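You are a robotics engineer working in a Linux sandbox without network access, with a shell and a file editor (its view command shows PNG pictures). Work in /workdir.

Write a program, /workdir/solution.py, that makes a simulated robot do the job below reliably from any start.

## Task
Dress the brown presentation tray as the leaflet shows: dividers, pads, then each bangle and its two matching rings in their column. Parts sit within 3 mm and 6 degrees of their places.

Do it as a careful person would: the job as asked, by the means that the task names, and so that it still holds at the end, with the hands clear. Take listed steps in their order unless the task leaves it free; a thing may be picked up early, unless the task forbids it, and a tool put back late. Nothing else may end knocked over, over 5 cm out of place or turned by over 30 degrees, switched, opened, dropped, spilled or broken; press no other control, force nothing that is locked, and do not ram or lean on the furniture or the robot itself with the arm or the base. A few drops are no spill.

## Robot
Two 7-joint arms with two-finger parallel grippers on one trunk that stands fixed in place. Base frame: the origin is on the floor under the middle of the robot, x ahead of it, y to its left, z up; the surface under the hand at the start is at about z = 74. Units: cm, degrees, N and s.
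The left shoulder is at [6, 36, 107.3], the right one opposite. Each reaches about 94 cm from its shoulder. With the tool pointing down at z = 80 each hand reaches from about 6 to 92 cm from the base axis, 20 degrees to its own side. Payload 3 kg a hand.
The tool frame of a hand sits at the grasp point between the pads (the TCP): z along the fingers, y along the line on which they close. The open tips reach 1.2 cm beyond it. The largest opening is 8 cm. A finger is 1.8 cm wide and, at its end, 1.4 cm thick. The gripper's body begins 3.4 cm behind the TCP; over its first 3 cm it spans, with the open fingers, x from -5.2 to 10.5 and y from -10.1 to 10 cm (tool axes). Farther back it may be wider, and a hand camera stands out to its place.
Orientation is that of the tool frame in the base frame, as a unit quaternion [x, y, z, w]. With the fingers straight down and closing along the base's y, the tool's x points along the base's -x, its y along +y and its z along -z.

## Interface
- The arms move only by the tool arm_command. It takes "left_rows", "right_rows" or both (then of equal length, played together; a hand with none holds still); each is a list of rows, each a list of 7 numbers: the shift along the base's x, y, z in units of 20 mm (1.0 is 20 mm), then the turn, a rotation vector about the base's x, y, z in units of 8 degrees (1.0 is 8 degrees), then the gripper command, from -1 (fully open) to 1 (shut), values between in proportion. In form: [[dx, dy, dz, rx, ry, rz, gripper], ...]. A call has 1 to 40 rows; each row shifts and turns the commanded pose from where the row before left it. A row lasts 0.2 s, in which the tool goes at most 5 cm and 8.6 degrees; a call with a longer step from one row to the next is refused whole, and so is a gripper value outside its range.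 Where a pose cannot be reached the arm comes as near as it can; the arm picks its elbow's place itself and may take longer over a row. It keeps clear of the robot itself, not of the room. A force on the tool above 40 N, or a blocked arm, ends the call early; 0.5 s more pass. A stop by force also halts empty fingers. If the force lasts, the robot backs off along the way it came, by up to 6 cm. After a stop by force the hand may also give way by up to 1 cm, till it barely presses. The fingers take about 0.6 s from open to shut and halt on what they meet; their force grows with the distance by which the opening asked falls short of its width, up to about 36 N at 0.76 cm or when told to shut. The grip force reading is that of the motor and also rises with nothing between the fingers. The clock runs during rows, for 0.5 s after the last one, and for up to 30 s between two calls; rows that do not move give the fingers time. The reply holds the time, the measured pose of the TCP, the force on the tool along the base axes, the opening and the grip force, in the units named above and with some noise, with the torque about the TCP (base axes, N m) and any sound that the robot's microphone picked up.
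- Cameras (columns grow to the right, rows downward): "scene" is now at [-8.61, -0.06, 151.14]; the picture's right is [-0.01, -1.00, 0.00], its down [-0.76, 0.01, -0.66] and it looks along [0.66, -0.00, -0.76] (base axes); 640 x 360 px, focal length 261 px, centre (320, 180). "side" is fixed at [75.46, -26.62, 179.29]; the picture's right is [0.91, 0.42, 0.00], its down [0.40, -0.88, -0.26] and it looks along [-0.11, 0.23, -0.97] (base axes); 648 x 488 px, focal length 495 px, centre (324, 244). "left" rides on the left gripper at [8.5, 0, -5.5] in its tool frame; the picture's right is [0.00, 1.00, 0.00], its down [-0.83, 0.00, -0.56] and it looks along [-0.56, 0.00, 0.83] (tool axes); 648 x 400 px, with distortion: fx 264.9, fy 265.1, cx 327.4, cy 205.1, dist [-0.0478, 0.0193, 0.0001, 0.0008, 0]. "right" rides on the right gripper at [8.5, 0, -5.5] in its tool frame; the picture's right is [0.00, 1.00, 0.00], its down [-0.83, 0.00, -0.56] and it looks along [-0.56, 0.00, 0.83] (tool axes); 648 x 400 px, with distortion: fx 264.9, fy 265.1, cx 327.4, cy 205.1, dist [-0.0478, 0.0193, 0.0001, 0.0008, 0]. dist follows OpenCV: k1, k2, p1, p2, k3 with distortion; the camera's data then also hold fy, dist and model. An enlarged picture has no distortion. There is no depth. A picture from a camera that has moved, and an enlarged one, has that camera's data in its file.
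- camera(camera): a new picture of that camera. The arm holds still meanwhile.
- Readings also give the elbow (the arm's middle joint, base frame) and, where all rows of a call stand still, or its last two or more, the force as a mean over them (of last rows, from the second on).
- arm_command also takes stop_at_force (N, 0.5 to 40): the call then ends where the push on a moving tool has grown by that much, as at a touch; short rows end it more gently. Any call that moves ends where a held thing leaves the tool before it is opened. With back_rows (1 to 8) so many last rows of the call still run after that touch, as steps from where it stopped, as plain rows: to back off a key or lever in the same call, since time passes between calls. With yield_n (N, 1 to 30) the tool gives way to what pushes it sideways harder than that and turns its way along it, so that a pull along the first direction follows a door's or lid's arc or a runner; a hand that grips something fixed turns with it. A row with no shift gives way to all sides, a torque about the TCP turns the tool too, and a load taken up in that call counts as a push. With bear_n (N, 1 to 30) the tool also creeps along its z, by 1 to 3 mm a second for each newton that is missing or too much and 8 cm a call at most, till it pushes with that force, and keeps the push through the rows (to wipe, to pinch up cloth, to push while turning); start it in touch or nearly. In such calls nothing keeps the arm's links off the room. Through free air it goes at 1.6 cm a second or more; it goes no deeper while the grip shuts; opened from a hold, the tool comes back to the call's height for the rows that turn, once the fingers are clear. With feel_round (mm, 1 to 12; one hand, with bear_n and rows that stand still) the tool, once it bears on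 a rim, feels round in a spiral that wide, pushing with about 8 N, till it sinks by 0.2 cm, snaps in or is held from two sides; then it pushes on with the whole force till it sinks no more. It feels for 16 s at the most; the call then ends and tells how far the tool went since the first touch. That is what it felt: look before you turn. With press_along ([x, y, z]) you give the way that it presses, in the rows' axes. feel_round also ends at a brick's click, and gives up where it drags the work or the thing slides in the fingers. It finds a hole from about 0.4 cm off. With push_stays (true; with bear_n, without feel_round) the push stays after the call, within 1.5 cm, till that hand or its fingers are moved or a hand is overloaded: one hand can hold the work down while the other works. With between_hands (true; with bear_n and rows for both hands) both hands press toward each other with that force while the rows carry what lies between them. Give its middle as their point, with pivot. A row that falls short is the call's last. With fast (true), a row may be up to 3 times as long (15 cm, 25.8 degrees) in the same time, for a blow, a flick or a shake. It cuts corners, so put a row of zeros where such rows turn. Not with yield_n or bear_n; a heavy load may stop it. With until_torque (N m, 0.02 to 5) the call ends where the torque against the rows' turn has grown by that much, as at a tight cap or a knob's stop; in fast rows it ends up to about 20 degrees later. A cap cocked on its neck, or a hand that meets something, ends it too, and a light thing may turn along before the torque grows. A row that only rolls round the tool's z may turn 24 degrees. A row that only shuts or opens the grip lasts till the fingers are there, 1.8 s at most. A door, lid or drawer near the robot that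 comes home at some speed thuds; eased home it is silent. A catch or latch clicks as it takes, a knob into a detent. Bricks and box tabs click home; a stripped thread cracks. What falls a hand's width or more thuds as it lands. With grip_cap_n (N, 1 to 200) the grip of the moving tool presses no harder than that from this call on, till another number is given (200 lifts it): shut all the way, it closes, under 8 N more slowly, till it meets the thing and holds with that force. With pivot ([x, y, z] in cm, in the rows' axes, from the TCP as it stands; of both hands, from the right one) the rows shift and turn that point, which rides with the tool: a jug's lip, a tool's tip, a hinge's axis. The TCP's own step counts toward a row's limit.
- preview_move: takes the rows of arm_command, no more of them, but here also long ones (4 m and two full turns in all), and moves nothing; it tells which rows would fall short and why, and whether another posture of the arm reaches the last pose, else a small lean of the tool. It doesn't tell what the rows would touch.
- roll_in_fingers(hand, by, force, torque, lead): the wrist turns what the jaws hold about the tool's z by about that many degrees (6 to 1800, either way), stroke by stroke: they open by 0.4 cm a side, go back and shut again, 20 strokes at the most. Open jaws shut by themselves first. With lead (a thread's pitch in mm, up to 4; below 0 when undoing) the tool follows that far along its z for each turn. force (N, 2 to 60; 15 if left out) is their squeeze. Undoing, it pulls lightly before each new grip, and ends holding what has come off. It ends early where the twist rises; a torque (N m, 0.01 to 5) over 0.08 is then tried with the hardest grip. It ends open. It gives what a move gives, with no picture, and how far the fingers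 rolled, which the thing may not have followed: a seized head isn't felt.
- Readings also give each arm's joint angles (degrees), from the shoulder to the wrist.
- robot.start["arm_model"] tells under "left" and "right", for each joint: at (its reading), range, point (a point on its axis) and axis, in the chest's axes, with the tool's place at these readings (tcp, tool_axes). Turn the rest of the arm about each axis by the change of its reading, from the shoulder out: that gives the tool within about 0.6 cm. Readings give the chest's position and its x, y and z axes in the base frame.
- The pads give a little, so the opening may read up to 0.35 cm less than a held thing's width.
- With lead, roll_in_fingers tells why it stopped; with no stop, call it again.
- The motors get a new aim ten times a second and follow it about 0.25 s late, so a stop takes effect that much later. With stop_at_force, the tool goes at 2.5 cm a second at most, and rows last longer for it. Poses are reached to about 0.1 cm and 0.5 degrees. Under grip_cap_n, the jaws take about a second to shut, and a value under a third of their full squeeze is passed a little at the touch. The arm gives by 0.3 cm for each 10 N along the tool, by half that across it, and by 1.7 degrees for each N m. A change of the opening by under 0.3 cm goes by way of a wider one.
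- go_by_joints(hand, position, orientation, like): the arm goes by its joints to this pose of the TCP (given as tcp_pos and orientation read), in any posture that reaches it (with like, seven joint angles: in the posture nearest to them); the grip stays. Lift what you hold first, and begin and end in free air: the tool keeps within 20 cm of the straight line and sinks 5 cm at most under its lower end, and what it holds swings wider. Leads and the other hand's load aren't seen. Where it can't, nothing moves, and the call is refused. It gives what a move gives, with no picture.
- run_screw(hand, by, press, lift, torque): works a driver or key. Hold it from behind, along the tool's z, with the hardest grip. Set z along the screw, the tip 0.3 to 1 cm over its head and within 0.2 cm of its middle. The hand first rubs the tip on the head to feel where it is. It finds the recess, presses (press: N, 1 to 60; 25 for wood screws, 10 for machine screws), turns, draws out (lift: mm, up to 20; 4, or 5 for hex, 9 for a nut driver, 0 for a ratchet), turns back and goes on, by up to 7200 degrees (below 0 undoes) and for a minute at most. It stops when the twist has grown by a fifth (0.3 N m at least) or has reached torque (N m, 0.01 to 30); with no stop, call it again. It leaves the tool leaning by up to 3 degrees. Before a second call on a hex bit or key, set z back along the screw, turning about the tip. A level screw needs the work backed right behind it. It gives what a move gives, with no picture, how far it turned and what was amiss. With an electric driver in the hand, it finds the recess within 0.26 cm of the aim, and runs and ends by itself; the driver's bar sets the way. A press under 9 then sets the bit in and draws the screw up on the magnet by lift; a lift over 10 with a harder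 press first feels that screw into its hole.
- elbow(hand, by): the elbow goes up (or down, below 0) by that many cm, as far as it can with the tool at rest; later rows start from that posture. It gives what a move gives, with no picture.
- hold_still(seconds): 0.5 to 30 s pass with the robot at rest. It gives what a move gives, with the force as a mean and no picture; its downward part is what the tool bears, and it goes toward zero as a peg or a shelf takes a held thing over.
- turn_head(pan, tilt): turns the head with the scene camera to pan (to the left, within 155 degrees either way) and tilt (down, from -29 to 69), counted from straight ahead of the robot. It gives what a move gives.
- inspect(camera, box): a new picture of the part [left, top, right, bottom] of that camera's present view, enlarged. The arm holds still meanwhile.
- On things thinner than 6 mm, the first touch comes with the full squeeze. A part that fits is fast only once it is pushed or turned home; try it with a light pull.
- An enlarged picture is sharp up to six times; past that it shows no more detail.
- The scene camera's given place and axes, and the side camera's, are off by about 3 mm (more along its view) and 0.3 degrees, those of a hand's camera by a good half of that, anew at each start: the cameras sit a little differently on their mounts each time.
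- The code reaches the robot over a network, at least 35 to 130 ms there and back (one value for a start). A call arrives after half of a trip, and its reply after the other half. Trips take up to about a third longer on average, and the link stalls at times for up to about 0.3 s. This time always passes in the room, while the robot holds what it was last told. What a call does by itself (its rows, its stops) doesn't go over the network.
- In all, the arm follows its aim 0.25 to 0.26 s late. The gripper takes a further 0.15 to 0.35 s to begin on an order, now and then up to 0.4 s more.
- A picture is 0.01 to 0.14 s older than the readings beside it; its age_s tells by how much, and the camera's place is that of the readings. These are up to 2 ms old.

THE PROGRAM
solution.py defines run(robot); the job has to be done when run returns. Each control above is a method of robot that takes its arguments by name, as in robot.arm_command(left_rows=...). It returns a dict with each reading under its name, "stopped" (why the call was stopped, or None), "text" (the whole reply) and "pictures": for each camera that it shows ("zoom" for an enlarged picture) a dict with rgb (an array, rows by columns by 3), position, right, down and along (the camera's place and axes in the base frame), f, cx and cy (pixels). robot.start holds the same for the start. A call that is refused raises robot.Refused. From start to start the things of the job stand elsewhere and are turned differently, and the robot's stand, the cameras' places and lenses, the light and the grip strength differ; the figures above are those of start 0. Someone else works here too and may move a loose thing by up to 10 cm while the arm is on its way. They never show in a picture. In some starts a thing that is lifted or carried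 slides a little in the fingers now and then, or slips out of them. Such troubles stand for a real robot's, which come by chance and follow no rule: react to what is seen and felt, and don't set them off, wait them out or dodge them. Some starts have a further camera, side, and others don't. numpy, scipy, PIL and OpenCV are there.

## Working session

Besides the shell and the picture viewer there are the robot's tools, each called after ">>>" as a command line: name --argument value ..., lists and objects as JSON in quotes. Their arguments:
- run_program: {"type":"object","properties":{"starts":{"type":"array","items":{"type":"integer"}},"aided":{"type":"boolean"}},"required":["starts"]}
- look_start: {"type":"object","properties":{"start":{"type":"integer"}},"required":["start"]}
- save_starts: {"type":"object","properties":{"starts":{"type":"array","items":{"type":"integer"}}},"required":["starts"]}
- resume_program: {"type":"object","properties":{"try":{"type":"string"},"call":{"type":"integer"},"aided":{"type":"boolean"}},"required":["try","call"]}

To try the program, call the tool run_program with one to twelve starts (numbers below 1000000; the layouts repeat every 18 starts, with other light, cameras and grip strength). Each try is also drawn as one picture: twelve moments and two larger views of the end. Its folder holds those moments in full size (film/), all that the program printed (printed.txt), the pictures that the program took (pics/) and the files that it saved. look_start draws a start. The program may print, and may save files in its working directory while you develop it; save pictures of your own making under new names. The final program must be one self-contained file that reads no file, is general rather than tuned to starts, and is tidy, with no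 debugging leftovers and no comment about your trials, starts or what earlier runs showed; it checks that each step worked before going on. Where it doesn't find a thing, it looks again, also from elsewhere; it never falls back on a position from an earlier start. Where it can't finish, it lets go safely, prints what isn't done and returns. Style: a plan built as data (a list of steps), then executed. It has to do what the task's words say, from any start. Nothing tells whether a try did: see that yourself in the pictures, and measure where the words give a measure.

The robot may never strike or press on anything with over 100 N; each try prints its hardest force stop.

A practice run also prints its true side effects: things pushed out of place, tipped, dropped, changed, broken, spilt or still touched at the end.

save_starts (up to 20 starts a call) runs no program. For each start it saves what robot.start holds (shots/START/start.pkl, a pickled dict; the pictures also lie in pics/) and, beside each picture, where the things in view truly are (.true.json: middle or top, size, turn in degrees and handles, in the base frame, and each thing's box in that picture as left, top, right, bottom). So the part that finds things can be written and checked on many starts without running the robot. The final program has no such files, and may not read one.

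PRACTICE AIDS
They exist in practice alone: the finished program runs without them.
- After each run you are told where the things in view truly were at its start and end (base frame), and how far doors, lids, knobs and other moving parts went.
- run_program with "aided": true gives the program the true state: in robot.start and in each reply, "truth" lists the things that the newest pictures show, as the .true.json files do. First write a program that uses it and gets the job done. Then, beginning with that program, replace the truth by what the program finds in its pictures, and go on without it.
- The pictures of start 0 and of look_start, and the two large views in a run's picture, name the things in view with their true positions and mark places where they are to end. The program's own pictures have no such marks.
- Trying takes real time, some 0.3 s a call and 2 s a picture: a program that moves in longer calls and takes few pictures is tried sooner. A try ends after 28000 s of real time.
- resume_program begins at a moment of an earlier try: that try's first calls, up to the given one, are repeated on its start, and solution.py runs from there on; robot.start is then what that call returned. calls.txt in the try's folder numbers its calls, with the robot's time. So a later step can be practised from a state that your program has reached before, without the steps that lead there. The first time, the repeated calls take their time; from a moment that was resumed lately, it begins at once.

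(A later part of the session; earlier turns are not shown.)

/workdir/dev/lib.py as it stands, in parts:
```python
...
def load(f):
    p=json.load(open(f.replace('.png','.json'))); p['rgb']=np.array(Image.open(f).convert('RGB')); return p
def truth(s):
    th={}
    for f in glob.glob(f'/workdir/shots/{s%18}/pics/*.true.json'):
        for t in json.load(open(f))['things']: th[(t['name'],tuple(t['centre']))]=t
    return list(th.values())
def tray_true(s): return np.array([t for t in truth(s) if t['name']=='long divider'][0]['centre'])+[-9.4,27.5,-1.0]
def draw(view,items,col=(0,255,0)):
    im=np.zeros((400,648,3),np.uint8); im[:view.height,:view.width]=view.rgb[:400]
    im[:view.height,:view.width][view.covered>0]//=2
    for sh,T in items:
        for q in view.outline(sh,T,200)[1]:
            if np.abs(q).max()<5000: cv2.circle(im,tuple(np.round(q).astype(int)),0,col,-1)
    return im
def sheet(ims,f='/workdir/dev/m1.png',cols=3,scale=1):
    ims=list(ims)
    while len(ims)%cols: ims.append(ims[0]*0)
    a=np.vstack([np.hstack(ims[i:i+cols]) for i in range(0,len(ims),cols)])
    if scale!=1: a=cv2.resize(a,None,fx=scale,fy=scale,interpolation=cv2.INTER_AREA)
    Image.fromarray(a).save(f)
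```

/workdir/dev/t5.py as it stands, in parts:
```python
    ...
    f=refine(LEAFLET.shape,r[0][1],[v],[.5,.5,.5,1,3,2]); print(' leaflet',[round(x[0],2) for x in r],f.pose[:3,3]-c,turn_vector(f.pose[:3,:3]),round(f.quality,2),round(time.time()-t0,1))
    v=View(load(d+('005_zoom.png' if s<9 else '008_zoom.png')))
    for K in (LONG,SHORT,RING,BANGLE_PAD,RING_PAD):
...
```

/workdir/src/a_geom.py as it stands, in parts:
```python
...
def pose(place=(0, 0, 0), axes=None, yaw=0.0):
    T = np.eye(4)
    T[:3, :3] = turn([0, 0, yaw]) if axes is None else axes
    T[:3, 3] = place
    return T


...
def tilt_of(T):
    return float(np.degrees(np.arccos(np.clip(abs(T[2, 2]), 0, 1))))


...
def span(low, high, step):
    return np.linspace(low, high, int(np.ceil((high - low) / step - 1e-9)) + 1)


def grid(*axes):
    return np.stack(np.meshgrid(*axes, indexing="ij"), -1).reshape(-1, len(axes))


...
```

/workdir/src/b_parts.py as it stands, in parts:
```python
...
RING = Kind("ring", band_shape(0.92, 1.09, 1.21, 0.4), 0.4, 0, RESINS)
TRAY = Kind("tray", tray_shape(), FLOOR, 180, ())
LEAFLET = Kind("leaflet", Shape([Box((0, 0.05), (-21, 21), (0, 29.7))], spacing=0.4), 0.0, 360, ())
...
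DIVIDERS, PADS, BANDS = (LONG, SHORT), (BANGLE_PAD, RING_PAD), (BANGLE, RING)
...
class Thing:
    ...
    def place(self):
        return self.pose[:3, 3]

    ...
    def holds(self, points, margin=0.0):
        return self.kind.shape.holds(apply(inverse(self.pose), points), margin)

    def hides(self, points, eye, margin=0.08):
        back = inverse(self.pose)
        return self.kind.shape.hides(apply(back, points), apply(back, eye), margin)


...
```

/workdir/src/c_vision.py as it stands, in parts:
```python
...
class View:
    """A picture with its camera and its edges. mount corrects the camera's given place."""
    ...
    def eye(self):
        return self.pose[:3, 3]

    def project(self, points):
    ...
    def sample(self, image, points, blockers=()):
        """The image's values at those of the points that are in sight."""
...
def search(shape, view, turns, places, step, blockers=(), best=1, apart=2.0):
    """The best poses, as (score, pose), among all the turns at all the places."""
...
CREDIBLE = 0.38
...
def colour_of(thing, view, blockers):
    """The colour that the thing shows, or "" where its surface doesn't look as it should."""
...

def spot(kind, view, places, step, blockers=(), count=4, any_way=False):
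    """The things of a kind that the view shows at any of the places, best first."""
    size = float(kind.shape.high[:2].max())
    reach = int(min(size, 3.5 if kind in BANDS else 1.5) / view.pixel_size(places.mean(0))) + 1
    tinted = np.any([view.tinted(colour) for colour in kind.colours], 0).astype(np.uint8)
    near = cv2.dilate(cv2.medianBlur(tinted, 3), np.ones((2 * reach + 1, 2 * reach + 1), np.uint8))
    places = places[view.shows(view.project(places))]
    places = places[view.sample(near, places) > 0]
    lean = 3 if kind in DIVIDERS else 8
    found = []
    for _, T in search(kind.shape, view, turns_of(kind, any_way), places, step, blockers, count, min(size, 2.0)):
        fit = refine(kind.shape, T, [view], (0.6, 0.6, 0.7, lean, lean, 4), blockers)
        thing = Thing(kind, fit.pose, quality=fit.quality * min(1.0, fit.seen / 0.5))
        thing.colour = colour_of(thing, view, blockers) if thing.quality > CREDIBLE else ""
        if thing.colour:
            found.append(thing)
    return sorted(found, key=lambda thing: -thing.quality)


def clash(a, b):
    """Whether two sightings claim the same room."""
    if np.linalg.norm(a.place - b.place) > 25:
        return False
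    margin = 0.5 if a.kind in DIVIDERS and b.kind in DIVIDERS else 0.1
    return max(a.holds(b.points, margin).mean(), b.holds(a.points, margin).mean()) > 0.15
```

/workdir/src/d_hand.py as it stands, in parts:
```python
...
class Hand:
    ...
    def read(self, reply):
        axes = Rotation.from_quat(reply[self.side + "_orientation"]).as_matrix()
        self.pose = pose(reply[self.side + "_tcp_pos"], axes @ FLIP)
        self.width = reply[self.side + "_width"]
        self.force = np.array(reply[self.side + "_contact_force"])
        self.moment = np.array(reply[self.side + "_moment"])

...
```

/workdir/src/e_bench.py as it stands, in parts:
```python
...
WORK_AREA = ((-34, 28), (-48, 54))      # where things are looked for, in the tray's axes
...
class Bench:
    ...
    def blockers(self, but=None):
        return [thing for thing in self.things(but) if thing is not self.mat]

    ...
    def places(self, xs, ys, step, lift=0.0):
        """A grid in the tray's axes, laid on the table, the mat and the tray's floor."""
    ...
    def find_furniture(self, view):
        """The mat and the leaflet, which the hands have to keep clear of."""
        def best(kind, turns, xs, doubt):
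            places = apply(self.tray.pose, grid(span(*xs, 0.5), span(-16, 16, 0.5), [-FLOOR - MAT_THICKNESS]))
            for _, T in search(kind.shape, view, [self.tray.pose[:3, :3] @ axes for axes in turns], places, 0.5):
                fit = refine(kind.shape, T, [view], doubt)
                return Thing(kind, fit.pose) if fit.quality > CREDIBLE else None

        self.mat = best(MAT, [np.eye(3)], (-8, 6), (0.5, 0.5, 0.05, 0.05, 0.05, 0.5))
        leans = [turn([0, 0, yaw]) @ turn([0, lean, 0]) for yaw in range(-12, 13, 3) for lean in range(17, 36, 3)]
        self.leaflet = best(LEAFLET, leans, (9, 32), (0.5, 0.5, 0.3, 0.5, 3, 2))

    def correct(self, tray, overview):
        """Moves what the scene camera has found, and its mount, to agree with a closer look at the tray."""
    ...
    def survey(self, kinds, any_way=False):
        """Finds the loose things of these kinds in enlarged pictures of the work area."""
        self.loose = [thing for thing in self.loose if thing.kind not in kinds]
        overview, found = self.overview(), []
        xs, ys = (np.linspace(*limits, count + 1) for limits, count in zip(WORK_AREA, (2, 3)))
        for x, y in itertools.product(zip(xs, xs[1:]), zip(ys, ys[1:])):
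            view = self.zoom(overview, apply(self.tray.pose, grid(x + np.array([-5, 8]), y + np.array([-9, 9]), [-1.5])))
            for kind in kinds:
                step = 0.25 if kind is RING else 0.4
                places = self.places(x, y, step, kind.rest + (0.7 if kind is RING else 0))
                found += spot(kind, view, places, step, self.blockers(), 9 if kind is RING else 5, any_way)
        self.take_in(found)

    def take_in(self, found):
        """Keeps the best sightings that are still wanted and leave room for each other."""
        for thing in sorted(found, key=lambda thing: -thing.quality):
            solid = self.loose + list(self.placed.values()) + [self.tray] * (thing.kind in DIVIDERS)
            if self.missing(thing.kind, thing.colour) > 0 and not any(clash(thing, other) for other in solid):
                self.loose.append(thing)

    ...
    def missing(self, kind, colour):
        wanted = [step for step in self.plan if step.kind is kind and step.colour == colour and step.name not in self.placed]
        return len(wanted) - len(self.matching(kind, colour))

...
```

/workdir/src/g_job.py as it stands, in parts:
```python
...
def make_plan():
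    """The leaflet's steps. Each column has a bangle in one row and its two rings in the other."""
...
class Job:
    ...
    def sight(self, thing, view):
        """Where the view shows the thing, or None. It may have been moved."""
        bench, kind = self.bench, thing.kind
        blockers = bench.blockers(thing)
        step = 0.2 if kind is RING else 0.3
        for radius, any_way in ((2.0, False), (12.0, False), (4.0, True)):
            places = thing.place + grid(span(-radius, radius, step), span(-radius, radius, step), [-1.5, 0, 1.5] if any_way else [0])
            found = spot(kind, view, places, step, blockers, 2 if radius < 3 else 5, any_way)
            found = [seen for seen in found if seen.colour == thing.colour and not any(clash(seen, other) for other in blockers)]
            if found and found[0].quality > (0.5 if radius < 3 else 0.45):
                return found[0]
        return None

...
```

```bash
        if hand.feel(move.pick) and hand.place[2] > move.pick[2, 3] + 0.3:
            self.planner.blocked.append(move.pick)
            raise Trouble("the fingers met something on the way down")
        hand.grip(0)
        if not grasp.width - 0.45 < hand.width < grasp.width + 0.3 or hand.width < 0.12:
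            self.planner.blocked.append(move.pick)
            raise Trouble(f"the fingers closed to {hand.width} cm")

    # Putting it down.

    def check_hold(self, hand, grasp):
        if hand.width < max(grasp.width - 0.7, 0.12):
            raise Trouble("it slipped out of the fingers")

    def line_up(self, thing, move, held, goal):
        """Looks at the thing in the fingers and at the tray under it. Gives its pose in the hand, and the goal."""
        hand, bench, kind = move.hand, self.bench, thing.kind
        view = hand.look()
        self.check_hold(hand, move.grasp)
        doubt = np.array((0.4, 0.1, 0.4, 0.5, 3, 0.3) if kind in DIVIDERS else (0.3, 0.3, 0.3, 3, 3, 3))
        fit = max((refine(kind.shape, hand.pose @ held, [view], doubt * wider) for wider in (1, 3)), key=lambda fit: fit.quality)
        if fit.quality > CREDIBLE:
            held = inverse(hand.pose) @ nearest_copy(kind, fit.pose, hand.pose @ held) if not kind.period else inverse(hand.pose) @ fit.pose
        thing.pose = hand.pose @ held
        contents = [other for other in bench.blockers() if other is not bench.tray]
        tray = refine(TRAY.shape, hand.tray, [view], (0.1, 0.1, 0.05, 0.05, 0.05, 0.1), contents)
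        return held, (tray.pose if tray.quality > CREDIBLE else hand.tray) @ inverse(bench.tray.pose) @ goal

    def press_home(self, hand, grasp, target):
        """Lowers a close-fitting thing into its place, feeling round where it stands on an edge."""
        hand.feel(shifted(target, -0.4 * UP), 5)
        for reach in (2, 3, 4):
            self.check_hold(hand, grasp)
            if hand.place[2] < target[2, 3] + 0.25:
                return True
            hand.play([hand.aim] * 2, bear_n=8, feel_round=reach, press_along=[0, 0, -1])
        return hand.place[2] < target[2, 3] + 0.25

    def put(self, thing, move, goal, fitted):
        """Carries the thing to the goal and lets go of it there."""
        hand, grasp, kind = move.hand, move.grasp, thing.kind
        held = inverse(grasp.frame)
        like = move.put @ held
        hang = move.put[2, 3] - like[2, 3] + kind.rest
        over = shifted(move.put, UP * (self.bench.tray.place[2] + CARRY_HEIGHT + hang - move.put[2, 3]))
        self.travel(hand, over, hang)
        for _ in range(3):
            held, place = self.line_up(thing, move, held, goal)
            target = nearest_copy(kind, place, like) @ inverse(held)
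            entry = shifted(target, UP * ((ENTRY[kind.name] if fitted else 0.5) + 0.5))
            hand.go(shifted(target, UP * max(hand.aim[2, 3] - target[2, 3], entry[2, 3] - target[2, 3])), entry, stride=1.5, rest=1)
            if fitted and kind not in BANDS:
                done = self.press_home(hand, grasp, target)
            else:
                hand.feel(shifted(target, -0.2 * UP), 3)
                done = hand.place[2] < target[2, 3] + (1.9 if fitted else 0.6)
            self.check_hold(hand, grasp)
            if done:
                break
            hand.go(shifted(hand.aim, UP * (over[2, 3] - hand.aim[2, 3])), stride=1.5, rest=2)
        else:
            raise Trouble("it doesn't go into its place")
        thing.pose = nearest_copy(kind, goal, like)
        hand.grip(grasp.slack)
        hand.go(shifted(hand.aim, 3 * UP), stride=1.0)
        hand.opening = WIDEST
        hand.go(shifted(hand.aim, 4 * UP), rest=3)

    def in_place(self, step, thing, hand, views):
        """Measures a thing that should be in its place."""
        goal = hand.tray @ step.goal
        fit = refine(step.kind.shape, goal, views, (0.3, 0.3, 0.4, 4, 4, 2), self.bench.blockers(thing))
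        error = difference(goal, nearest_copy(step.kind, fit.pose, goal))
        thing.pose, thing.quality = fit.pose, fit.quality
        return fit.quality > CREDIBLE and np.linalg.norm(error[:3]) < TOLERANCE[0] and np.linalg.norm(error[3:]) < TOLERANCE[1]

    def attempt(self, step):
        bench = self.bench
        thing = self.find(step)
        goal = bench.tray.pose @ step.goal
        for _ in range(2):
            move, end = self.approach(thing, goal)
            self.take(thing, move)
            self.put(thing, move, end, end is goal)
            if end is goal:
                if not self.in_place(step, thing, move.hand, [move.hand.look()]):
                    raise Trouble("it doesn't sit right")
                bench.loose.remove(thing)
                bench.placed[step.name] = thing
                return

    def recover(self):
        for hand in self.hands:
            if hand.place[2] < self.bench.tray.place[2] + 12:
                hand.grip(min(hand.width + 0.8, WIDEST))
                hand.go(shifted(hand.aim, 6 * UP), stride=1.0)

    def do(self, step):
        for _ in range(ATTEMPTS):
            if step.name in self.bench.placed or any(name not in self.bench.placed for name in step.needs):
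                return
            try:
                self.attempt(step)
            except Trouble as trouble:
                print(f"{step.name}: {trouble}")
                self.recover()


def run(robot):
    plan = make_plan()
    job = Job(robot, plan)
    job.prepare()
    for step in plan:
        job.do(step)
    job.clear_view()
    undone = [step.name for step in plan if step.name not in job.bench.placed]
    print("Not done: " + ", ".join(undone) if undone else "The tray is dressed.")
EOF
cat > dev/hook.py <<'EOF'


# ---------------- DEV HOOK (not part of the final program)
import time as _time, traceback as _tb, pickle as _pk
_LOG = open("log.txt", "w")
np.set_printoptions(precision=2, suppress=True, linewidth=200)
_S = {"t": 0, "truth": [], "n": 0, "pic": 0}
def _log(*a):
    _LOG.write(f"[{_S['n']} {_S['t']:.0f}s] " + " ".join(str(x) for x in a) + "\n"); _LOG.flush()
def _p(T):
    return f"{T[:3,3]} yaw {yaw_of(T):.1f} tilt {tilt_of(T):.1f}"
def _true(kind, T):
    mid = apply(T, (kind.shape.low + kind.shape.high) / 2 * [1, 1, 1])
    c = [t for t in _S["truth"] if t["name"].endswith(kind.name)]
    if not c: return ""
    t = min(c, key=lambda t: np.linalg.norm(np.array(t["centre"]) - mid))
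    return f"est-true {mid - np.array(t['centre'])}"
class _Robot:
    def __init__(s, r): s._r = r; s.start = r.start; s.Refused = r.Refused
    def __getattr__(s, k):
        f = getattr(s._r, k)
        def call(**kw):
            _S["n"] += 1
            r = f(**kw)
            _S["t"] = r.get("time_s", _S["t"])
            if r.get("truth"): _S["truth"] = r["truth"] if isinstance(r["truth"], list) else r["truth"].get("things", [])
            if r.get("stopped") and "as much as was asked" not in r["stopped"]: _log("STOP", r["stopped"][:260])
            if "feel_round" in kw: _log("feel:", r["text"].split("\n")[-1][:300])
            if k == "preview_move" and "fall short" in r["text"]: _log("preview", r["text"][:200])
            snd = [l for l in r.get("text", "").split("\n") if "sound" in l.lower() or "heard" in l.lower()]
            if snd: _log("SOUND", snd)
            return r
        return call
def _wrap(cls, name, after):
    f = getattr(cls, name)
    def g(self, *a, **k):
        r = f(self, *a, **k); after(self, r, *a, **k); return r
    setattr(cls, name, g)
_refine = refine
def refine(shape, *a, **k):
    f = _refine(shape, *a, **k); _S.setdefault("fits", []).append(f); del _S["fits"][:-6]; return f
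def _q(n): return [round(f.quality, 2) for f in _S["fits"][-n:]]
_wrap(Bench, "find_tray", lambda s, r: _log("tray", _p(s.tray.pose), "mat", s.mat and _p(s.mat.pose), "leaflet", s.leaflet and _p(s.leaflet.pose)))
_wrap(Job, "measure_tray", lambda s, r, h: _log("calib", h.side, _p(h.tray), h.mount, _q(1)))
_wrap(Bench, "survey", lambda s, r, *a, **k: _log("survey", len(s.loose), "; ".join(f"{t.colour[0]} {t.kind.name} {np.round(t.place,1)} {t.quality:.2f}" for t in s.loose if t.kind in a[0])))
_wrap(Job, "choose", lambda s, r, t, g: _log("  choose", r[0].hand.side, f"cost {r[0].cost:.1f}/{r[0].grasp.cost:.1f} pick", _p(r[0].pick), "put", _p(r[0].put), "" if r[1] is g else "RELAY"))
_wrap(Job, "sight", lambda s, r, t, v: _log("  sight", r and (f"{_p(r.pose)} q {r.quality:.2f} moved {r.place - t.place} " + _true(t.kind, r.pose))))
_wrap(Job, "approach", lambda s, r, t, g: _log("  near", _p(t.pose), _q(2), _true(t.kind, t.pose)))
_wrap(Job, "take", lambda s, r, t, m: _log("  took w", m.hand.width, "err", difference(m.pick, m.hand.pose), "f", m.hand.force))
_wrap(Job, "line_up", lambda s, r, t, m, h, g: _log("  held", difference(inverse(m.grasp.frame), r[0]), "w", m.hand.width, _q(3), "goal", (r[1] - m.hand.tray @ inverse(s.bench.tray.pose) @ g)[:3, 3], _true(t.kind, t.pose)))
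_wrap(Hand, "feel", lambda s, r, T, *a: _log("    feel", r, "off", s.place - T[:3, 3], "f", s.force, "m", s.moment))
_wrap(Job, "press_home", lambda s, r, h, g, T: _log("  pressed", r, "off", h.place - T[:3, 3], difference(T, h.pose)[3:], "f", h.force, "m", h.moment))
_wrap(Job, "in_place", lambda s, r, st, t, h, v: _log("  in_place", st.name, r, difference(h.tray @ st.goal, nearest_copy(t.kind, t.pose, h.tray @ st.goal)), f"q {t.quality:.2f}", _true(t.kind, t.pose)))
_att = Job.attempt
def _attempt(self, step):
    _log("STEP", step.name, f"cpu {_time.process_time():.0f}")
    try: return _att(self, step)
    except Trouble as e:
        _log("TROUBLE", e); _S["troubles"] = _S.get("troubles", 0) + 1
        if _S["troubles"] >= DEV.get("troubles", 99): raise SystemError("dev stop")
        raise
Job.attempt = _attempt
DEV = {}
#EXTRA
_run = run
def run(robot):
    try: _run(_Robot(robot))
    except Exception:
        _log(_tb.format_exc()); print(_tb.format_exc()[-300:])
    _log("END cpu", _time.process_time())
EOF
cat > dev/build.sh <<'EOF'
#!/bin/bash
# build.sh [dev ["extra python"]]
cd /workdir
cat src/[a-y]_*.py > solution.py
if [ "$1" = dev ]; then python - "$2" <<'PY'
import sys
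open('/workdir/solution.py','a').write(open('/workdir/dev/hook.py').read().replace('#EXTRA',sys.argv[1]))
PY
fi
python -m py_compile solution.py && wc -l solution.py
EOF
chmod +x dev/build.sh; dev/build.sh dev 'DEV["troubles"]=4'
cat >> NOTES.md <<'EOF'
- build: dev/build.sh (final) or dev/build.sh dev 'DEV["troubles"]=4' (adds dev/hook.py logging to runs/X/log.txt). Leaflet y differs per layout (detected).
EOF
cat > dev/t7.py <<'EOF'
from lib import *
import sys
# offline: survey on saved zooms
for s in map(int,sys.argv[1:]):
    d=f'/workdir/runs/003_start{s}/pics/' if s<9 else f'/workdir/runs/005_start{s}/pics/'
    zs=['004_zoom','005_zoom'] if s<9 else ['006_zoom','007_zoom','008_zoom']
    class R: start={'pictures':{'scene':load(d+'000_scene.png')}}
    b=Bench(R,make_plan()); c=tray_true(s)
    ov=View(load(d+('002_scene.png' if s<9 else '004_scene.png')),b.mount,b.white)
    T=search(TRAY.shape,ov,[np.eye(3)],grid(span(45,90,.3),span(-25,25,.3),[75.5]),.3)[0][1]
    b.tray=Thing(TRAY,T); b.find_furniture(ov); b.correct(pose(c),ov)
    t0=time.time(); found=[]
    for z in zs:
        v=View(load(d+z+'.png'),b.mount,b.white)
        for kind in DIVIDERS+PADS+BANDS:
            step=.25 if kind is RING else .4
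            found+=spot(kind,v,b.places(*WORK_AREA,step,kind.rest+(.7 if kind is RING else 0)),step,b.blockers(),9)
    b.take_in(found); o=''
    for t in sorted(found,key=lambda t:t.kind.name):
        tr=[q for q in truth(s) if q['name'].endswith(t.kind.name) and (t.kind not in BANDS or q['name'].startswith(t.colour))]
        dd=min([np.linalg.norm(t.place[:2]-q['centre'][:2]) for q in tr] or [0])
        if dd>1.5 or (t in b.loose and t.quality<.45): o+=f" [{'KEPT ' if t in b.loose else ''}{t.colour} {t.kind.name} q{t.quality:.2f} d{dd:.1f}]"
    print(s,len(b.loose),'mat',b.mat and b.mat.place-c,'leaf',b.leaflet and b.leaflet.place-c,f't{time.time()-t0:.0f}',o,[(st.name) for st in b.plan if b.missing(st.kind,st.colour)>0])
EOF
cd dev; (OMP_NUM_THREADS=1 python t7.py 0 1 2 3 4 5 6 7 8 > o1.txt 2>&1 & OMP_NUM_THREADS=1 python t7.py 9 10 11 12 13 14 15 16 17 > o2.txt 2>&1; wait); cat o1.txt o2.txt
```

```text
1331 solution.py
0 18 mat [-1.6  -0.05 -1.5 ] leaf [16.75  0.45 -1.28] t45  [KEPT yellow bangle q0.68 d1.9] [red bangle q0.48 d1.5] [cream bangle pad q0.58 d28.5] [cream bangle pad q0.57 d26.1] [cream bangle pad q0.53 d42.1] [KEPT green ring q0.45 d0.0] [KEPT green ring q0.43 d0.0] [KEPT cream ring pad q0.62 d39.0] [cream ring pad q0.47 d8.7] [cream ring pad q0.45 d10.1] [cream ring pad q0.43 d8.4] [cream ring pad q0.44 d39.1] [cream ring pad q0.39 d45.7] [cream ring pad q0.39 d42.9] []
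1 17 mat [-1.16  0.14 -1.49] leaf [18.17  5.86 -1.38] t48  [KEPT red bangle q0.70 d3.1] [KEPT yellow bangle q0.68 d1.7] [cream bangle pad q0.63 d29.8] [cream bangle pad q0.57 d35.3] [cream bangle pad q0.56 d31.2] [KEPT pink long divider q0.58 d1.7] [KEPT yellow ring q0.60 d1.6] [KEPT yellow ring q0.58 d1.6] [KEPT red ring q0.51 d1.5] [cream ring pad q0.49 d9.1] [cream ring pad q0.49 d15.2] [cream ring pad q0.44 d35.5] [cream ring pad q0.42 d9.8] [cream ring pad q0.38 d37.0] [cream ring pad q0.51 d36.0] [cream ring pad q0.49 d15.2] [cream ring pad q0.44 d25.3] [cream ring pad q0.40 d37.9] [pink short divider q0.44 d34.2] [KEPT pink short divider q0.81 d1.6] ['left green ring', 'right green ring']
2 18 mat [-1.07 -0.38 -1.48] leaf [16.69  3.49 -0.93] t52  [KEPT yellow bangle q0.68 d1.8] [red bangle q0.65 d1.7] [red bangle q0.73 d2.1] [cream bangle pad q0.50 d39.6] [pink long divider q0.46 d4.8] [pink long divider q0.41 d31.8] [KEPT yellow ring q0.72 d1.7] [yellow ring q0.58 d1.7] [yellow ring q0.65 d1.7] [yellow ring q0.59 d1.6] [red ring q0.53 d1.5] [KEPT cream ring pad q0.60 d1.7] [cream ring pad q0.55 d16.2] [cream ring pad q0.51 d40.9] [cream ring pad q0.49 d38.7] [cream ring pad q0.49 d39.7] [cream ring pad q0.48 d14.5] [KEPT cream ring pad q0.68 d1.6] [cream ring pad q0.57 d40.8] [cream ring pad q0.50 d39.5] [cream ring pad q0.49 d38.2] [cream ring pad q0.48 d42.2] [cream ring pad q0.47 d40.8] [cream ring pad q0.47 d38.9] [pink short divider q0.44 d5.7] []
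3 17 mat [-1.4  -0.41 -1.51] leaf [16.6   0.08 -1.1 ] t47  [cream bangle pad q0.54 d23.3] [cream bangle pad q0.53 d26.7] [cream bangle pad q0.49 d42.1] [KEPT green ring q0.42 d0.0] [KEPT cream ring pad q0.71 d39.6] [cream ring pad q0.47 d13.1] [cream ring pad q0.47 d37.9] [cream ring pad q0.46 d9.3] [cream ring pad q0.43 d9.6] [cream ring pad q0.48 d39.2] ['left short divider', 'right short divider']
4 17 mat [-1.88 -0.38 -1.49] leaf [15.73 -0.69 -0.94] t44  [KEPT red bangle q0.70 d1.8] [cream bangle pad q0.56 d26.7] [cream bangle pad q0.51 d42.5] [KEPT green ring q0.44 d0.0] [cream ring pad q0.50 d9.2] [cream ring pad q0.46 d10.2] [cream ring pad q0.44 d41.9] [cream ring pad q0.42 d44.7] [cream ring pad q0.40 d2.1] [cream ring pad q0.51 d29.4] [cream ring pad q0.43 d44.6] ['left green ring', 'right green ring']
5 18 mat [-1.96 -0.68 -1.47] leaf [17.15  1.15 -1.75] t41  [pink long divider q0.53 d27.7] [KEPT cream ring pad q0.64 d39.9] [cream ring pad q0.50 d9.8] [cream ring pad q0.50 d9.7] [cream ring pad q0.49 d39.0] [cream ring pad q0.45 d36.7] [cream ring pad q0.43 d35.2] [cream ring pad q0.44 d37.6] [cream ring pad q0.43 d36.5] []
6 18 mat [-1.48 -0.52 -1.48] leaf [16.71 -0.06 -1.04] t35  [cream bangle pad q0.56 d33.8] [pink long divider q0.39 d26.8] [pink long divider q0.45 d4.3] [KEPT red ring q0.54 d1.6] [KEPT yellow ring q0.65 d1.5] [KEPT green ring q0.45 d0.0] [KEPT cream ring pad q0.58 d47.7] [cream ring pad q0.54 d46.0] [cream ring pad q0.50 d17.6] [cream ring pad q0.50 d41.8] [cream ring pad q0.46 d15.6] [cream ring pad q0.40 d11.9] [cream ring pad q0.51 d17.6] [cream ring pad q0.49 d44.4] [cream ring pad q0.46 d40.8] [cream ring pad q0.44 d28.6] [pink short divider q0.46 d16.5] [pink short divider q0.45 d16.3] [pink short divider q0.44 d25.6] []
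7 18 mat [-1.48 -0.48 -1.47] leaf [15.24 -5.16 -1.15] t29  [cream bangle pad q0.59 d21.3] [cream bangle pad q0.57 d41.3] [cream bangle pad q0.55 d36.6] [yellow ring q0.64 d1.6] [KEPT yellow ring q0.64 d1.6] [KEPT yellow ring q0.61 d1.5] [cream ring pad q0.71 d1.6] [KEPT cream ring pad q0.70 d1.8] [cream ring pad q0.55 d35.0] [cream ring pad q0.53 d38.0] [cream ring pad q0.53 d12.4] [cream ring pad q0.44 d22.3] [cream ring pad q0.41 d35.6] [cream ring pad q0.40 d37.2] [KEPT cream ring pad q0.72 d1.8] [cream ring pad q0.67 d2.0] [cream ring pad q0.40 d39.1] [KEPT pink short divider q0.69 d1.7] [KEPT pink short divider q0.68 d1.7] []
8 18 mat [-1.55 -0.45 -1.49] leaf [16.74 -4.32 -0.89] t39  [KEPT yellow bangle q0.68 d2.2] [KEPT green bangle q0.59 d3.7] [green bangle q0.58 d2.1] [cream bangle pad q0.38 d12.7] [cream bangle pad q0.51 d37.5] [pink long divider q0.49 d5.1] [KEPT green ring q0.44 d0.0] [KEPT green ring q0.43 d0.0] [KEPT cream ring pad q0.60 d34.5] [cream ring pad q0.55 d9.6] [cream ring pad q0.49 d13.5] [cream ring pad q0.48 d38.9] [cream ring pad q0.44 d19.5] [cream ring pad q0.52 d9.6] [pink short divider q0.61 d16.5] []
9 18 mat [-1.16 -0.59 -1.49] leaf [17.03 -1.95 -0.9 ] t59  [KEPT yellow bangle q0.69 d2.4] [KEPT red bangle q0.69 d1.9] [cream bangle pad q0.60 d15.5] [cream bangle pad q0.47 d37.8] [pink long divider q0.59 d4.5] [pink long divider q0.49 d4.6] [pink long divider q0.50 d4.4] [pink long divider q0.46 d4.5] [pink long divider q0.39 d11.5] [yellow ring q0.64 d1.7] [yellow ring q0.61 d1.6] [red ring q0.54 d1.6] [red ring q0.53 d1.7] [KEPT yellow ring q0.72 d1.7] [KEPT red ring q0.55 d1.8] [KEPT red ring q0.55 d1.8] [KEPT cream ring pad q0.64 d1.6] [cream ring pad q0.52 d11.8] [cream ring pad q0.44 d11.4] [cream ring pad q0.43 d9.7] [cream ring pad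 q0.64 d1.5] [cream ring pad q0.45 d9.7] [cream ring pad q0.44 d11.5] [cream ring pad q0.50 d41.4] [cream ring pad q0.42 d44.8] [cream ring pad q0.41 d48.3] [pink short divider q0.49 d39.2] [pink short divider q0.73 d1.6] [pink short divider q0.47 d25.7] [KEPT pink short divider q0.76 d1.6] [pink short divider q0.47 d6.3] [pink short divider q0.47 d5.9] [pink short divider q0.46 d7.8] [pink short divider q0.39 d4.7] []
10 18 mat [-1.63 -0.95 -1.48] leaf [17.32 -1.92 -0.69] t63  [KEPT red bangle q0.70 d1.6] [KEPT yellow bangle q0.68 d1.9] [KEPT green bangle q0.60 d1.7] [cream bangle pad q0.59 d40.4] [cream bangle pad q0.59 d40.6] [cream bangle pad q0.58 d40.3] [cream bangle pad q0.53 d28.9] [KEPT pink long divider q0.51 d32.4] [pink long divider q0.45 d5.2] [pink long divider q0.44 d4.6] [cream ring pad q0.51 d10.7] [cream ring pad q0.49 d11.1] [cream ring pad q0.51 d10.7] [cream ring pad q0.50 d11.1] [cream ring pad q0.49 d39.0] [cream ring pad q0.49 d35.6] [cream ring pad q0.48 d37.6] [cream ring pad q0.46 d30.3] [cream ring pad q0.42 d28.4] [pink short divider q0.52 d33.5] [pink short divider q0.45 d7.5] [pink short divider q0.44 d5.4] [pink short divider q0.42 d6.2] []
11 18 mat [-1.79 -0.57 -1.48] leaf [17.43 -1.01 -1.12] t68  [KEPT cream bangle pad q0.67 d23.4] [cream bangle pad q0.51 d42.9] [pink long divider q0.46 d4.7] [pink long divider q0.46 d4.6] [pink long divider q0.44 d11.7] [cream ring pad q0.55 d12.7] [cream ring pad q0.49 d22.1] [cream ring pad q0.48 d13.4] [cream ring pad q0.46 d23.0] [cream ring pad q0.56 d12.7] [cream ring pad q0.53 d21.9] [cream ring pad q0.45 d46.7] [cream ring pad q0.44 d13.2] [KEPT cream ring pad q0.50 d37.6] [cream ring pad q0.49 d45.9] [cream ring pad q0.42 d46.1] [cream ring pad q0.38 d42.9] [pink short divider q0.80 d39.7] [pink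 short divider q0.39 d40.1] [pink short divider q0.50 d5.5] [pink short divider q0.46 d5.8] [pink short divider q0.44 d7.8] []
12 18 mat [-1.77 -0.22 -1.48] leaf [17.68 -0.28 -1.05] t52  [pink long divider q0.51 d27.9] [pink long divider q0.49 d5.0] [pink long divider q0.38 d7.8] [pink long divider q0.51 d4.5] [pink long divider q0.51 d4.6] [pink long divider q0.48 d11.8] [pink long divider q0.45 d6.7] [pink long divider q0.39 d7.7] [cream ring pad q0.51 d10.2] [cream ring pad q0.42 d18.5] [cream ring pad q0.49 d11.0] [cream ring pad q0.43 d34.6] [cream ring pad q0.41 d18.5] [pink short divider q0.49 d40.2] [pink short divider q0.50 d5.8] [pink short divider q0.52 d5.9] [pink short divider q0.51 d8.0] [pink short divider q0.45 d5.7] [pink short divider q0.41 d17.2] []
13 18 mat [-1.65 -0.36 -1.51] leaf [15.98 -3.7  -0.93] t54  [yellow bangle q0.69 d2.3] [cream bangle pad q0.65 d31.0] [cream bangle pad q0.56 d44.6] [cream bangle pad q0.48 d37.3] [cream bangle pad q0.47 d40.1] [pink long divider q0.47 d33.1] [pink long divider q0.51 d5.2] [pink long divider q0.40 d7.7] [cream ring pad q0.54 d13.9] [cream ring pad q0.51 d9.5] [cream ring pad q0.49 d9.9] [cream ring pad q0.40 d2.0] [cream ring pad q0.53 d14.1] [cream ring pad q0.51 d9.6] [cream ring pad q0.45 d38.0] [cream ring pad q0.43 d42.5] [cream ring pad q0.49 d35.7] [cream ring pad q0.44 d42.8] [cream ring pad q0.42 d40.9] [cream ring pad q0.42 d37.9] [cream ring pad q0.39 d38.6] [cream ring pad q0.38 d37.4] [pink short divider q0.51 d34.3] [pink short divider q0.43 d39.9] [pink short divider q0.56 d16.3] [pink short divider q0.57 d5.6] [pink short divider q0.50 d8.0] [pink short divider q0.46 d5.8] []
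14 18 mat [-0.88 -0.53 -1.49] leaf [17.88  4.53 -0.99] t41  [KEPT yellow bangle q0.70 d1.7] [red bangle q0.68 d1.6] [KEPT green bangle q0.60 d2.0] [KEPT red bangle q0.71 d1.6] [red bangle q0.70 d2.4] [yellow bangle q0.69 d1.6] [yellow bangle q0.68 d2.3] [KEPT cream bangle pad q0.75 d1.8] [KEPT cream bangle pad q0.74 d1.8] [KEPT cream bangle pad q0.68 d1.6] [cream bangle pad q0.74 d1.9] [cream bangle pad q0.65 d1.8] [pink long divider q0.56 d1.8] [pink long divider q0.40 d32.9] [KEPT pink long divider q0.62 d1.7] [pink long divider q0.59 d4.5] [pink long divider q0.52 d4.4] [pink long divider q0.49 d6.3] [pink long divider q0.46 d6.2] [pink long divider q0.40 d11.5] [yellow ring q0.60 d1.8] [yellow ring q0.58 d1.8] [red ring q0.54 d1.7] [red ring q0.47 d1.6] [KEPT yellow ring q0.71 d1.8] [KEPT yellow ring q0.64 d1.7] [KEPT red ring q0.54 d1.8] [KEPT red ring q0.51 d1.8] [cream ring pad q0.61 d1.6] [KEPT cream ring pad q0.57 d2.4] [cream ring pad q0.48 d8.2] [cream ring pad q0.42 d12.0] [KEPT cream ring pad q0.65 d1.6] [KEPT cream ring pad q0.64 d1.6] [cream ring pad q0.51 d9.5] [cream ring pad q0.43 d7.7] [pink short divider q0.77 d1.5] [pink short divider q0.55 d5.9] [pink short divider q0.52 d7.8] [pink short divider q0.48 d6.8] [pink short divider q0.42 d7.7] []
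15 18 mat [-1.73 -0.47 -1.5 ] leaf [16.6  -0.87 -1.01] t48  [yellow bangle q0.70 d1.6] [KEPT cream bangle pad q0.71 d1.8] [pink long divider q0.39 d11.7] [pink long divider q0.51 d5.3] [pink long divider q0.48 d5.0] [pink long divider q0.48 d7.5] [pink long divider q0.42 d11.6] [KEPT cream ring pad q0.57 d1.7] [cream ring pad q0.45 d9.2] [cream ring pad q0.44 d15.2] [cream ring pad q0.44 d17.4] [cream ring pad q0.46 d9.3] [cream ring pad q0.43 d9.2] [cream ring pad q0.42 d15.1] [cream ring pad q0.46 d45.5] [pink short divider q0.46 d39.7] [pink short divider q0.50 d5.1] [pink short divider q0.41 d24.0] [pink short divider q0.51 d5.0] [pink short divider q0.48 d7.7] [pink short divider q0.43 d5.4] []
16 18 mat [-1.45 -0.56 -1.47] leaf [16.97 -1.34 -0.84] t77  [green bangle q0.57 d2.7] [green bangle q0.60 d2.2] [KEPT cream bangle pad q0.63 d1.5] [cream bangle pad q0.57 d31.7] [cream bangle pad q0.57 d23.8] [pink long divider q0.41 d32.1] [pink long divider q0.41 d4.7] [pink long divider q0.43 d4.9] [pink long divider q0.39 d5.0] [cream ring pad q0.49 d29.6] [cream ring pad q0.47 d8.7] [cream ring pad q0.44 d9.9] [cream ring pad q0.52 d41.4] [cream ring pad q0.49 d8.7] [cream ring pad q0.48 d29.6] [cream ring pad q0.46 d24.1] [cream ring pad q0.44 d34.5] [cream ring pad q0.40 d39.4] [pink short divider q0.62 d40.3] [pink short divider q0.62 d40.3] [pink short divider q0.45 d5.6] [pink short divider q0.42 d6.0] [pink short divider q0.39 d7.8] []
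17 18 mat [-1.58 -0.95 -1.49] leaf [17.6   3.77 -1.75] t57  [red bangle q0.72 d1.9] [red bangle q0.74 d1.6] [red bangle q0.71 d2.4] [pink long divider q0.57 d4.7] [pink long divider q0.53 d4.9] [pink long divider q0.42 d7.2] [pink long divider q0.41 d7.2] [pink long divider q0.40 d6.5] [yellow ring q0.64 d1.6] [KEPT yellow ring q0.69 d1.6] [KEPT red ring q0.55 d1.5] [cream ring pad q0.55 d18.7] [cream ring pad q0.48 d14.4] [cream ring pad q0.43 d11.9] [cream ring pad q0.53 d18.7] [cream ring pad q0.47 d14.2] [cream ring pad q0.44 d32.4] [cream ring pad q0.38 d31.8] [pink short divider q0.53 d5.5] [pink short divider q0.52 d25.5] [pink short divider q0.52 d7.5] [pink short divider q0.47 d15.8] [pink short divider q0.54 d7.5] [pink short divider q0.53 d5.5] [pink short divider q0.50 d15.2] [pink short divider q0.46 d6.7] [pink short divider q0.39 d12.1] []
```

```bash
cd /workdir/dev && sed -i 's/im\[:view.height,:view.width\]\[view.covered>0\]\/\/=2/im[:view.height,:view.width][view.covered[:400]>0]\/\/=2/' lib.py && cat > t8.py <<'EOF'
from lib import *
ims=[]
for s,z in ((0,'004'),(3,'004'),(6,'004'),(11,'006'),(11,'008'),(10,'006')):
    d=f'/workdir/runs/003_start{s}/pics/' if s<9 else f'/workdir/runs/005_start{s}/pics/'
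    class R: start={'pictures':{'scene':load(d+'000_scene.png')}}
    b=Bench(R,make_plan()); c=tray_true(s)
    ov=View(load(d+('002_scene.png' if s<9 else '004_scene.png')),b.mount,b.white)
    T=search(TRAY.shape,ov,[np.eye(3)],grid(span(45,90,.3),span(-25,25,.3),[75.5]),.3)[0][1]
    b.tray=Thing(TRAY,T); b.find_furniture(ov); b.correct(pose(c),ov)
    v=View(load(d+z+'_zoom.png'),b.mount,b.white); it=[]; tx=[]
    for kind in DIVIDERS+PADS:
        for t in spot(kind,v,b.places(*WORK_AREA,.4,kind.rest),.4,b.blockers(),9):
            tr=[q for q in truth(s) if q['name'].endswith(t.kind.name)]
            if min(np.linalg.norm(t.place[:2]-q['centre'][:2]) for q in tr)>2.5 and t.quality>.47: it.append((kind.shape,t.pose)); tx.append(t)
    im=draw(v,it)
    for t in tx: cv2.putText(im,f'{t.quality:.2f}',tuple(np.clip(v.project(t.place),12,[600,350]).astype(int)),0,.45,(255,0,0))
    ims.append(im[:360])
sheet(ims)
EOF
python t8.py
```

```text
(no output)
```

View /workdir/dev/m1.png

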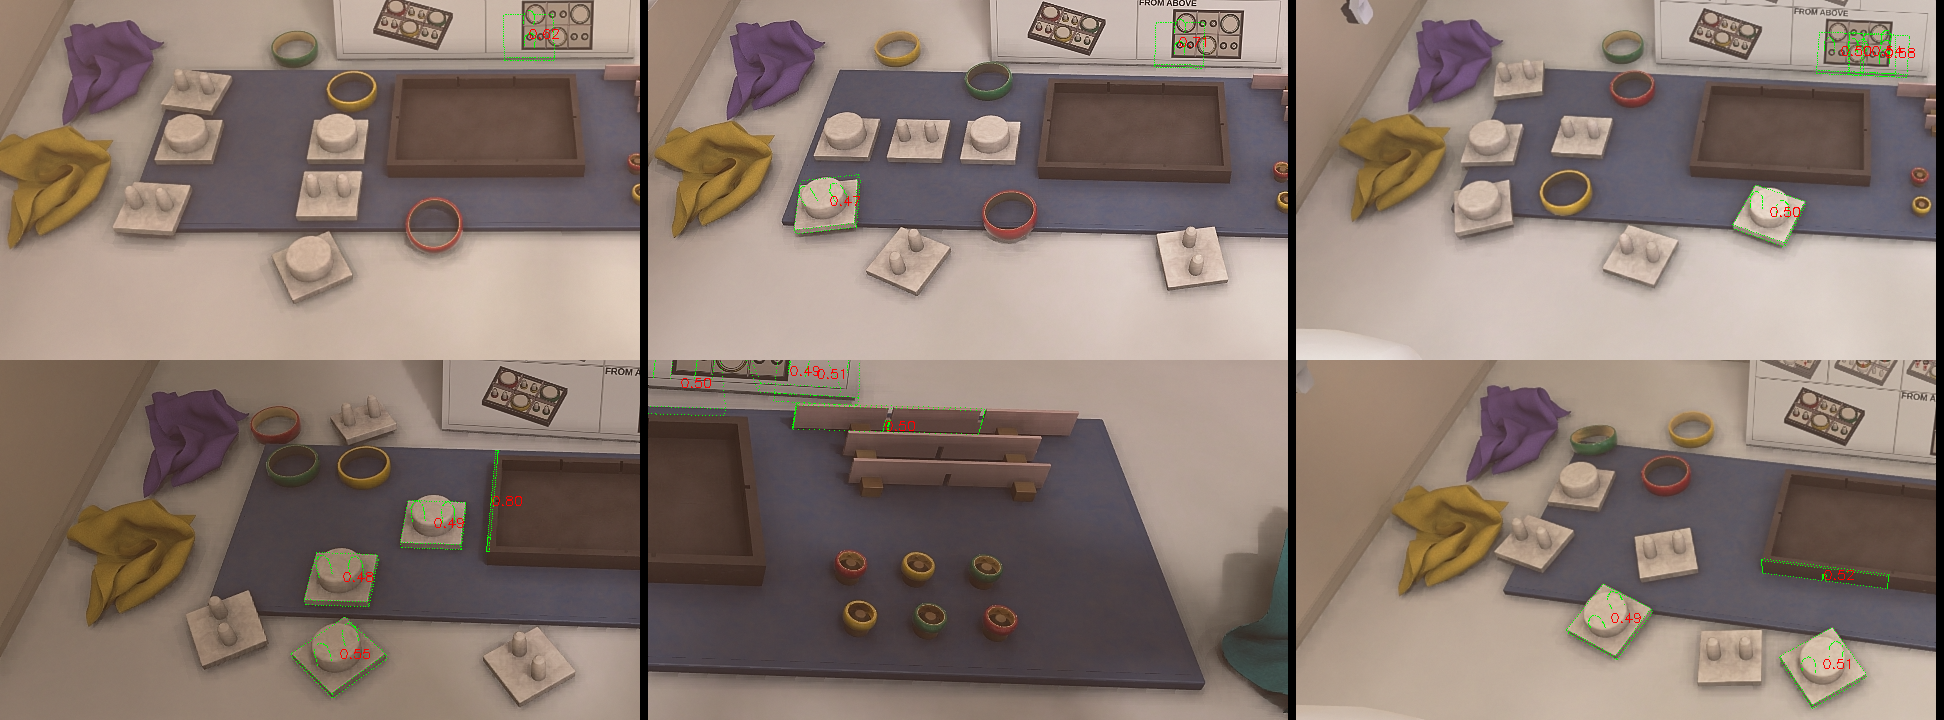

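```bash
cd /workdir && python - <<'EOF'
def sub(p,*pairs):
    s=open(p).read()
    for a,b in zip(pairs[::2],pairs[1::2]):
        assert s.count(a)==1,(p,a,s.count(a))
        s=s.replace(a,b)
    open(p,'w').write(s)
open('dev/ed.py','w').write('''def sub(p,*pairs):
    p='/workdir/'+p; s=open(p).read()
    for a,b in zip(pairs[::2],pairs[1::2]):
        assert s.count(a)==1,(p,a,s.count(a))
        s=s.replace(a,b)
    open(p,'w').write(s)
''')
sub('src/c_vision.py',
'''def spot(kind, view, places, step, blockers=(), count=4, any_way=False):
    """The things of a kind that the view shows at any of the places, best first."""''',
'''def spot(kind, view, places, step, blockers, count, any_way=False, height_doubt=0.8):
    """The things of a kind that the view shows at any of the places, best first."""''',
'''    places = places[view.sample(near, places) > 0]
''','''    places = places[view.sample(near, places) > 0]
    for other in blockers:
        if other.kind is LEAFLET:
            places = places[~other.hides(places, view.eye, 0.5 * min(size, 3.5))]
''',
"(0.6, 0.6, 0.7, lean, lean, 4)","(0.6, 0.6, height_doubt, lean, lean, 4)",
'''        thing.colour = colour_of(thing, view, blockers) if thing.quality > CREDIBLE else ""
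        if thing.colour:
''','''        if thing.quality > CREDIBLE - 0.08 * (kind in BANDS) and not any(clash(thing, other) for other in blockers):
            thing.colour = colour_of(thing, view, blockers)
        if thing.colour:
''',
'''    """Whether two sightings claim the same room."""
    if np.linalg.norm(a.place - b.place) > 25:
        return False
    margin = 0.5 if a.kind in DIVIDERS and b.kind in DIVIDERS else 0.1
''','''    """Whether a sighting claims the room of another thing."""
    if np.linalg.norm(a.place - b.place) > 35:
        return False
    if b.kind is LEAFLET:
        return b.holds(a.points).any()
    if b.kind is TRAY:
        return a.kind in DIVIDERS and b.holds(a.points, 0.5).mean() > 0.45 and tilt_of(a.pose) < 45
    margin = 0.5 if a.kind in DIVIDERS and b.kind in DIVIDERS else 0.1
''')
sub('src/e_bench.py',
"(0.5, 0.5, 0.3, 0.5, 3, 2))","(0.7, 0.5, 0.05, 0.3, 2, 2))",
"9 if kind is RING else 5, any_way)","9 if kind is RING else 5, any_way, 0.25)",
'''            solid = self.loose + list(self.placed.values()) + [self.tray] * (thing.kind in DIVIDERS)
            if self.missing(thing.kind, thing.colour) > 0 and not any(clash(thing, other) for other in solid):''',
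'''            if self.missing(thing.kind, thing.colour) > 0 and not any(clash(thing, other) for other in self.loose):''')
sub('src/g_job.py',
"if seen.colour == thing.colour and not any(clash(seen, other) for other in blockers)]","if seen.colour == thing.colour]")
EOF
dev/build.sh dev 'DEV["troubles"]=4'
```

```text
1338 solution.py
```

>>> run_program --starts '[0]' --aided true

```text
start 0: the program ran to its end; ended at 386 s after 108 calls; force stops 0; side effects: none; picture: runs/009_start0/film.png
truly, at the start (base frame, cm): long divider middle [76.9, -27.5, 76.5], turned -90.0 degrees; short divider middle [70.5, -27.5, 76.5], turned -90.0 degrees; short divider middle [73.7, -27.5, 76.5], turned -90.0 degrees; bangle pad middle [46.3, 19.7, 75.6], turned -151.0 degrees; red resin bangle middle [51.2, 6.0, 75.7], turned 93.0 degrees; ring pad middle [54.1, 39.3, 77.0], turned -95.0 degrees; yellow resin ring middle [60.5, -23.5, 76.4], turned -90.0 degrees; yellow resin ring middle [55.5, -18.5, 76.4], turned -90.0 degrees; bangle pad middle [65.0, 18.7, 76.6], turned -90.0 degrees; green resin bangle middle [84.0, 27.2, 74.8], turned -154.0 degrees; ring pad middle [74.3, 38.7, 77.0], turned 79.0 degrees; red resin ring middle [55.5, -28.5, 76.4], turned -90.0 degrees; red resin ring middle [60.5, -18.5, 76.4], turned -90.0 degrees; bangle pad middle [65.0, 37.5, 76.6], turned -90.0 degrees; yellow resin bangle middle [74.0, 17.9, 75.8], turned 69.0 degrees; ring pad middle [56.0, 18.7, 77.0], turned -90.0 degrees
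truly, at the end (base frame, cm): long divider middle [66.2, 2.4, 76.6], turned -90.0 degrees; short divider middle [70.5, -27.5, 76.5], turned -90.0 degrees; short divider middle [73.7, -27.5, 76.5], turned -90.0 degrees; bangle pad middle [46.3, 19.7, 75.6], turned -151.0 degrees; red resin bangle middle [51.1, 6.0, 75.7], turned 93.0 degrees; ring pad middle [54.1, 39.3, 77.0], turned -95.0 degrees; yellow resin ring middle [60.5, -23.5, 76.4], turned -90.0 degrees; yellow resin ring middle [55.5, -18.5, 76.4], turned -90.0 degrees; bangle pad middle [65.0, 18.7, 76.6], turned -90.0 degrees; green resin bangle middle [84.0, 27.2, 74.8], turned -154.0 degrees; ring pad middle [74.3, 38.7, 77.0], turned 79.0 degrees; red resin ring middle [55.5, -28.5, 76.4], turned -90.0 degrees; red resin ring middle [60.5, -18.5, 76.4], turned -90.0 degrees; bangle pad middle [65.0, 37.5, 76.6], turned -90.0 degrees; yellow resin bangle middle [74.0, 17.9, 75.8], turned 69.0 degrees; ring pad middle [56.0, 18.7, 77.0], turned -90.0 degrees
long divider: it doesn't go into its place
long divider: the fingers closed to 0.02 cm
long divider: the fingers closed to 0.0 cm
tion.py", line 1254, in do
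    self.attempt(step)
    ~~~~~~~~~~~~^^^^^^
  File "solution.py", line 1328, in _attempt
    if _S["troubles"] >= DEV.get("troubles", 99): raise SystemError("dev stop")
                                                  ^^^^^^^^^^^^^^^^^^^^^^^^^^^^^
SystemError: dev stop
```

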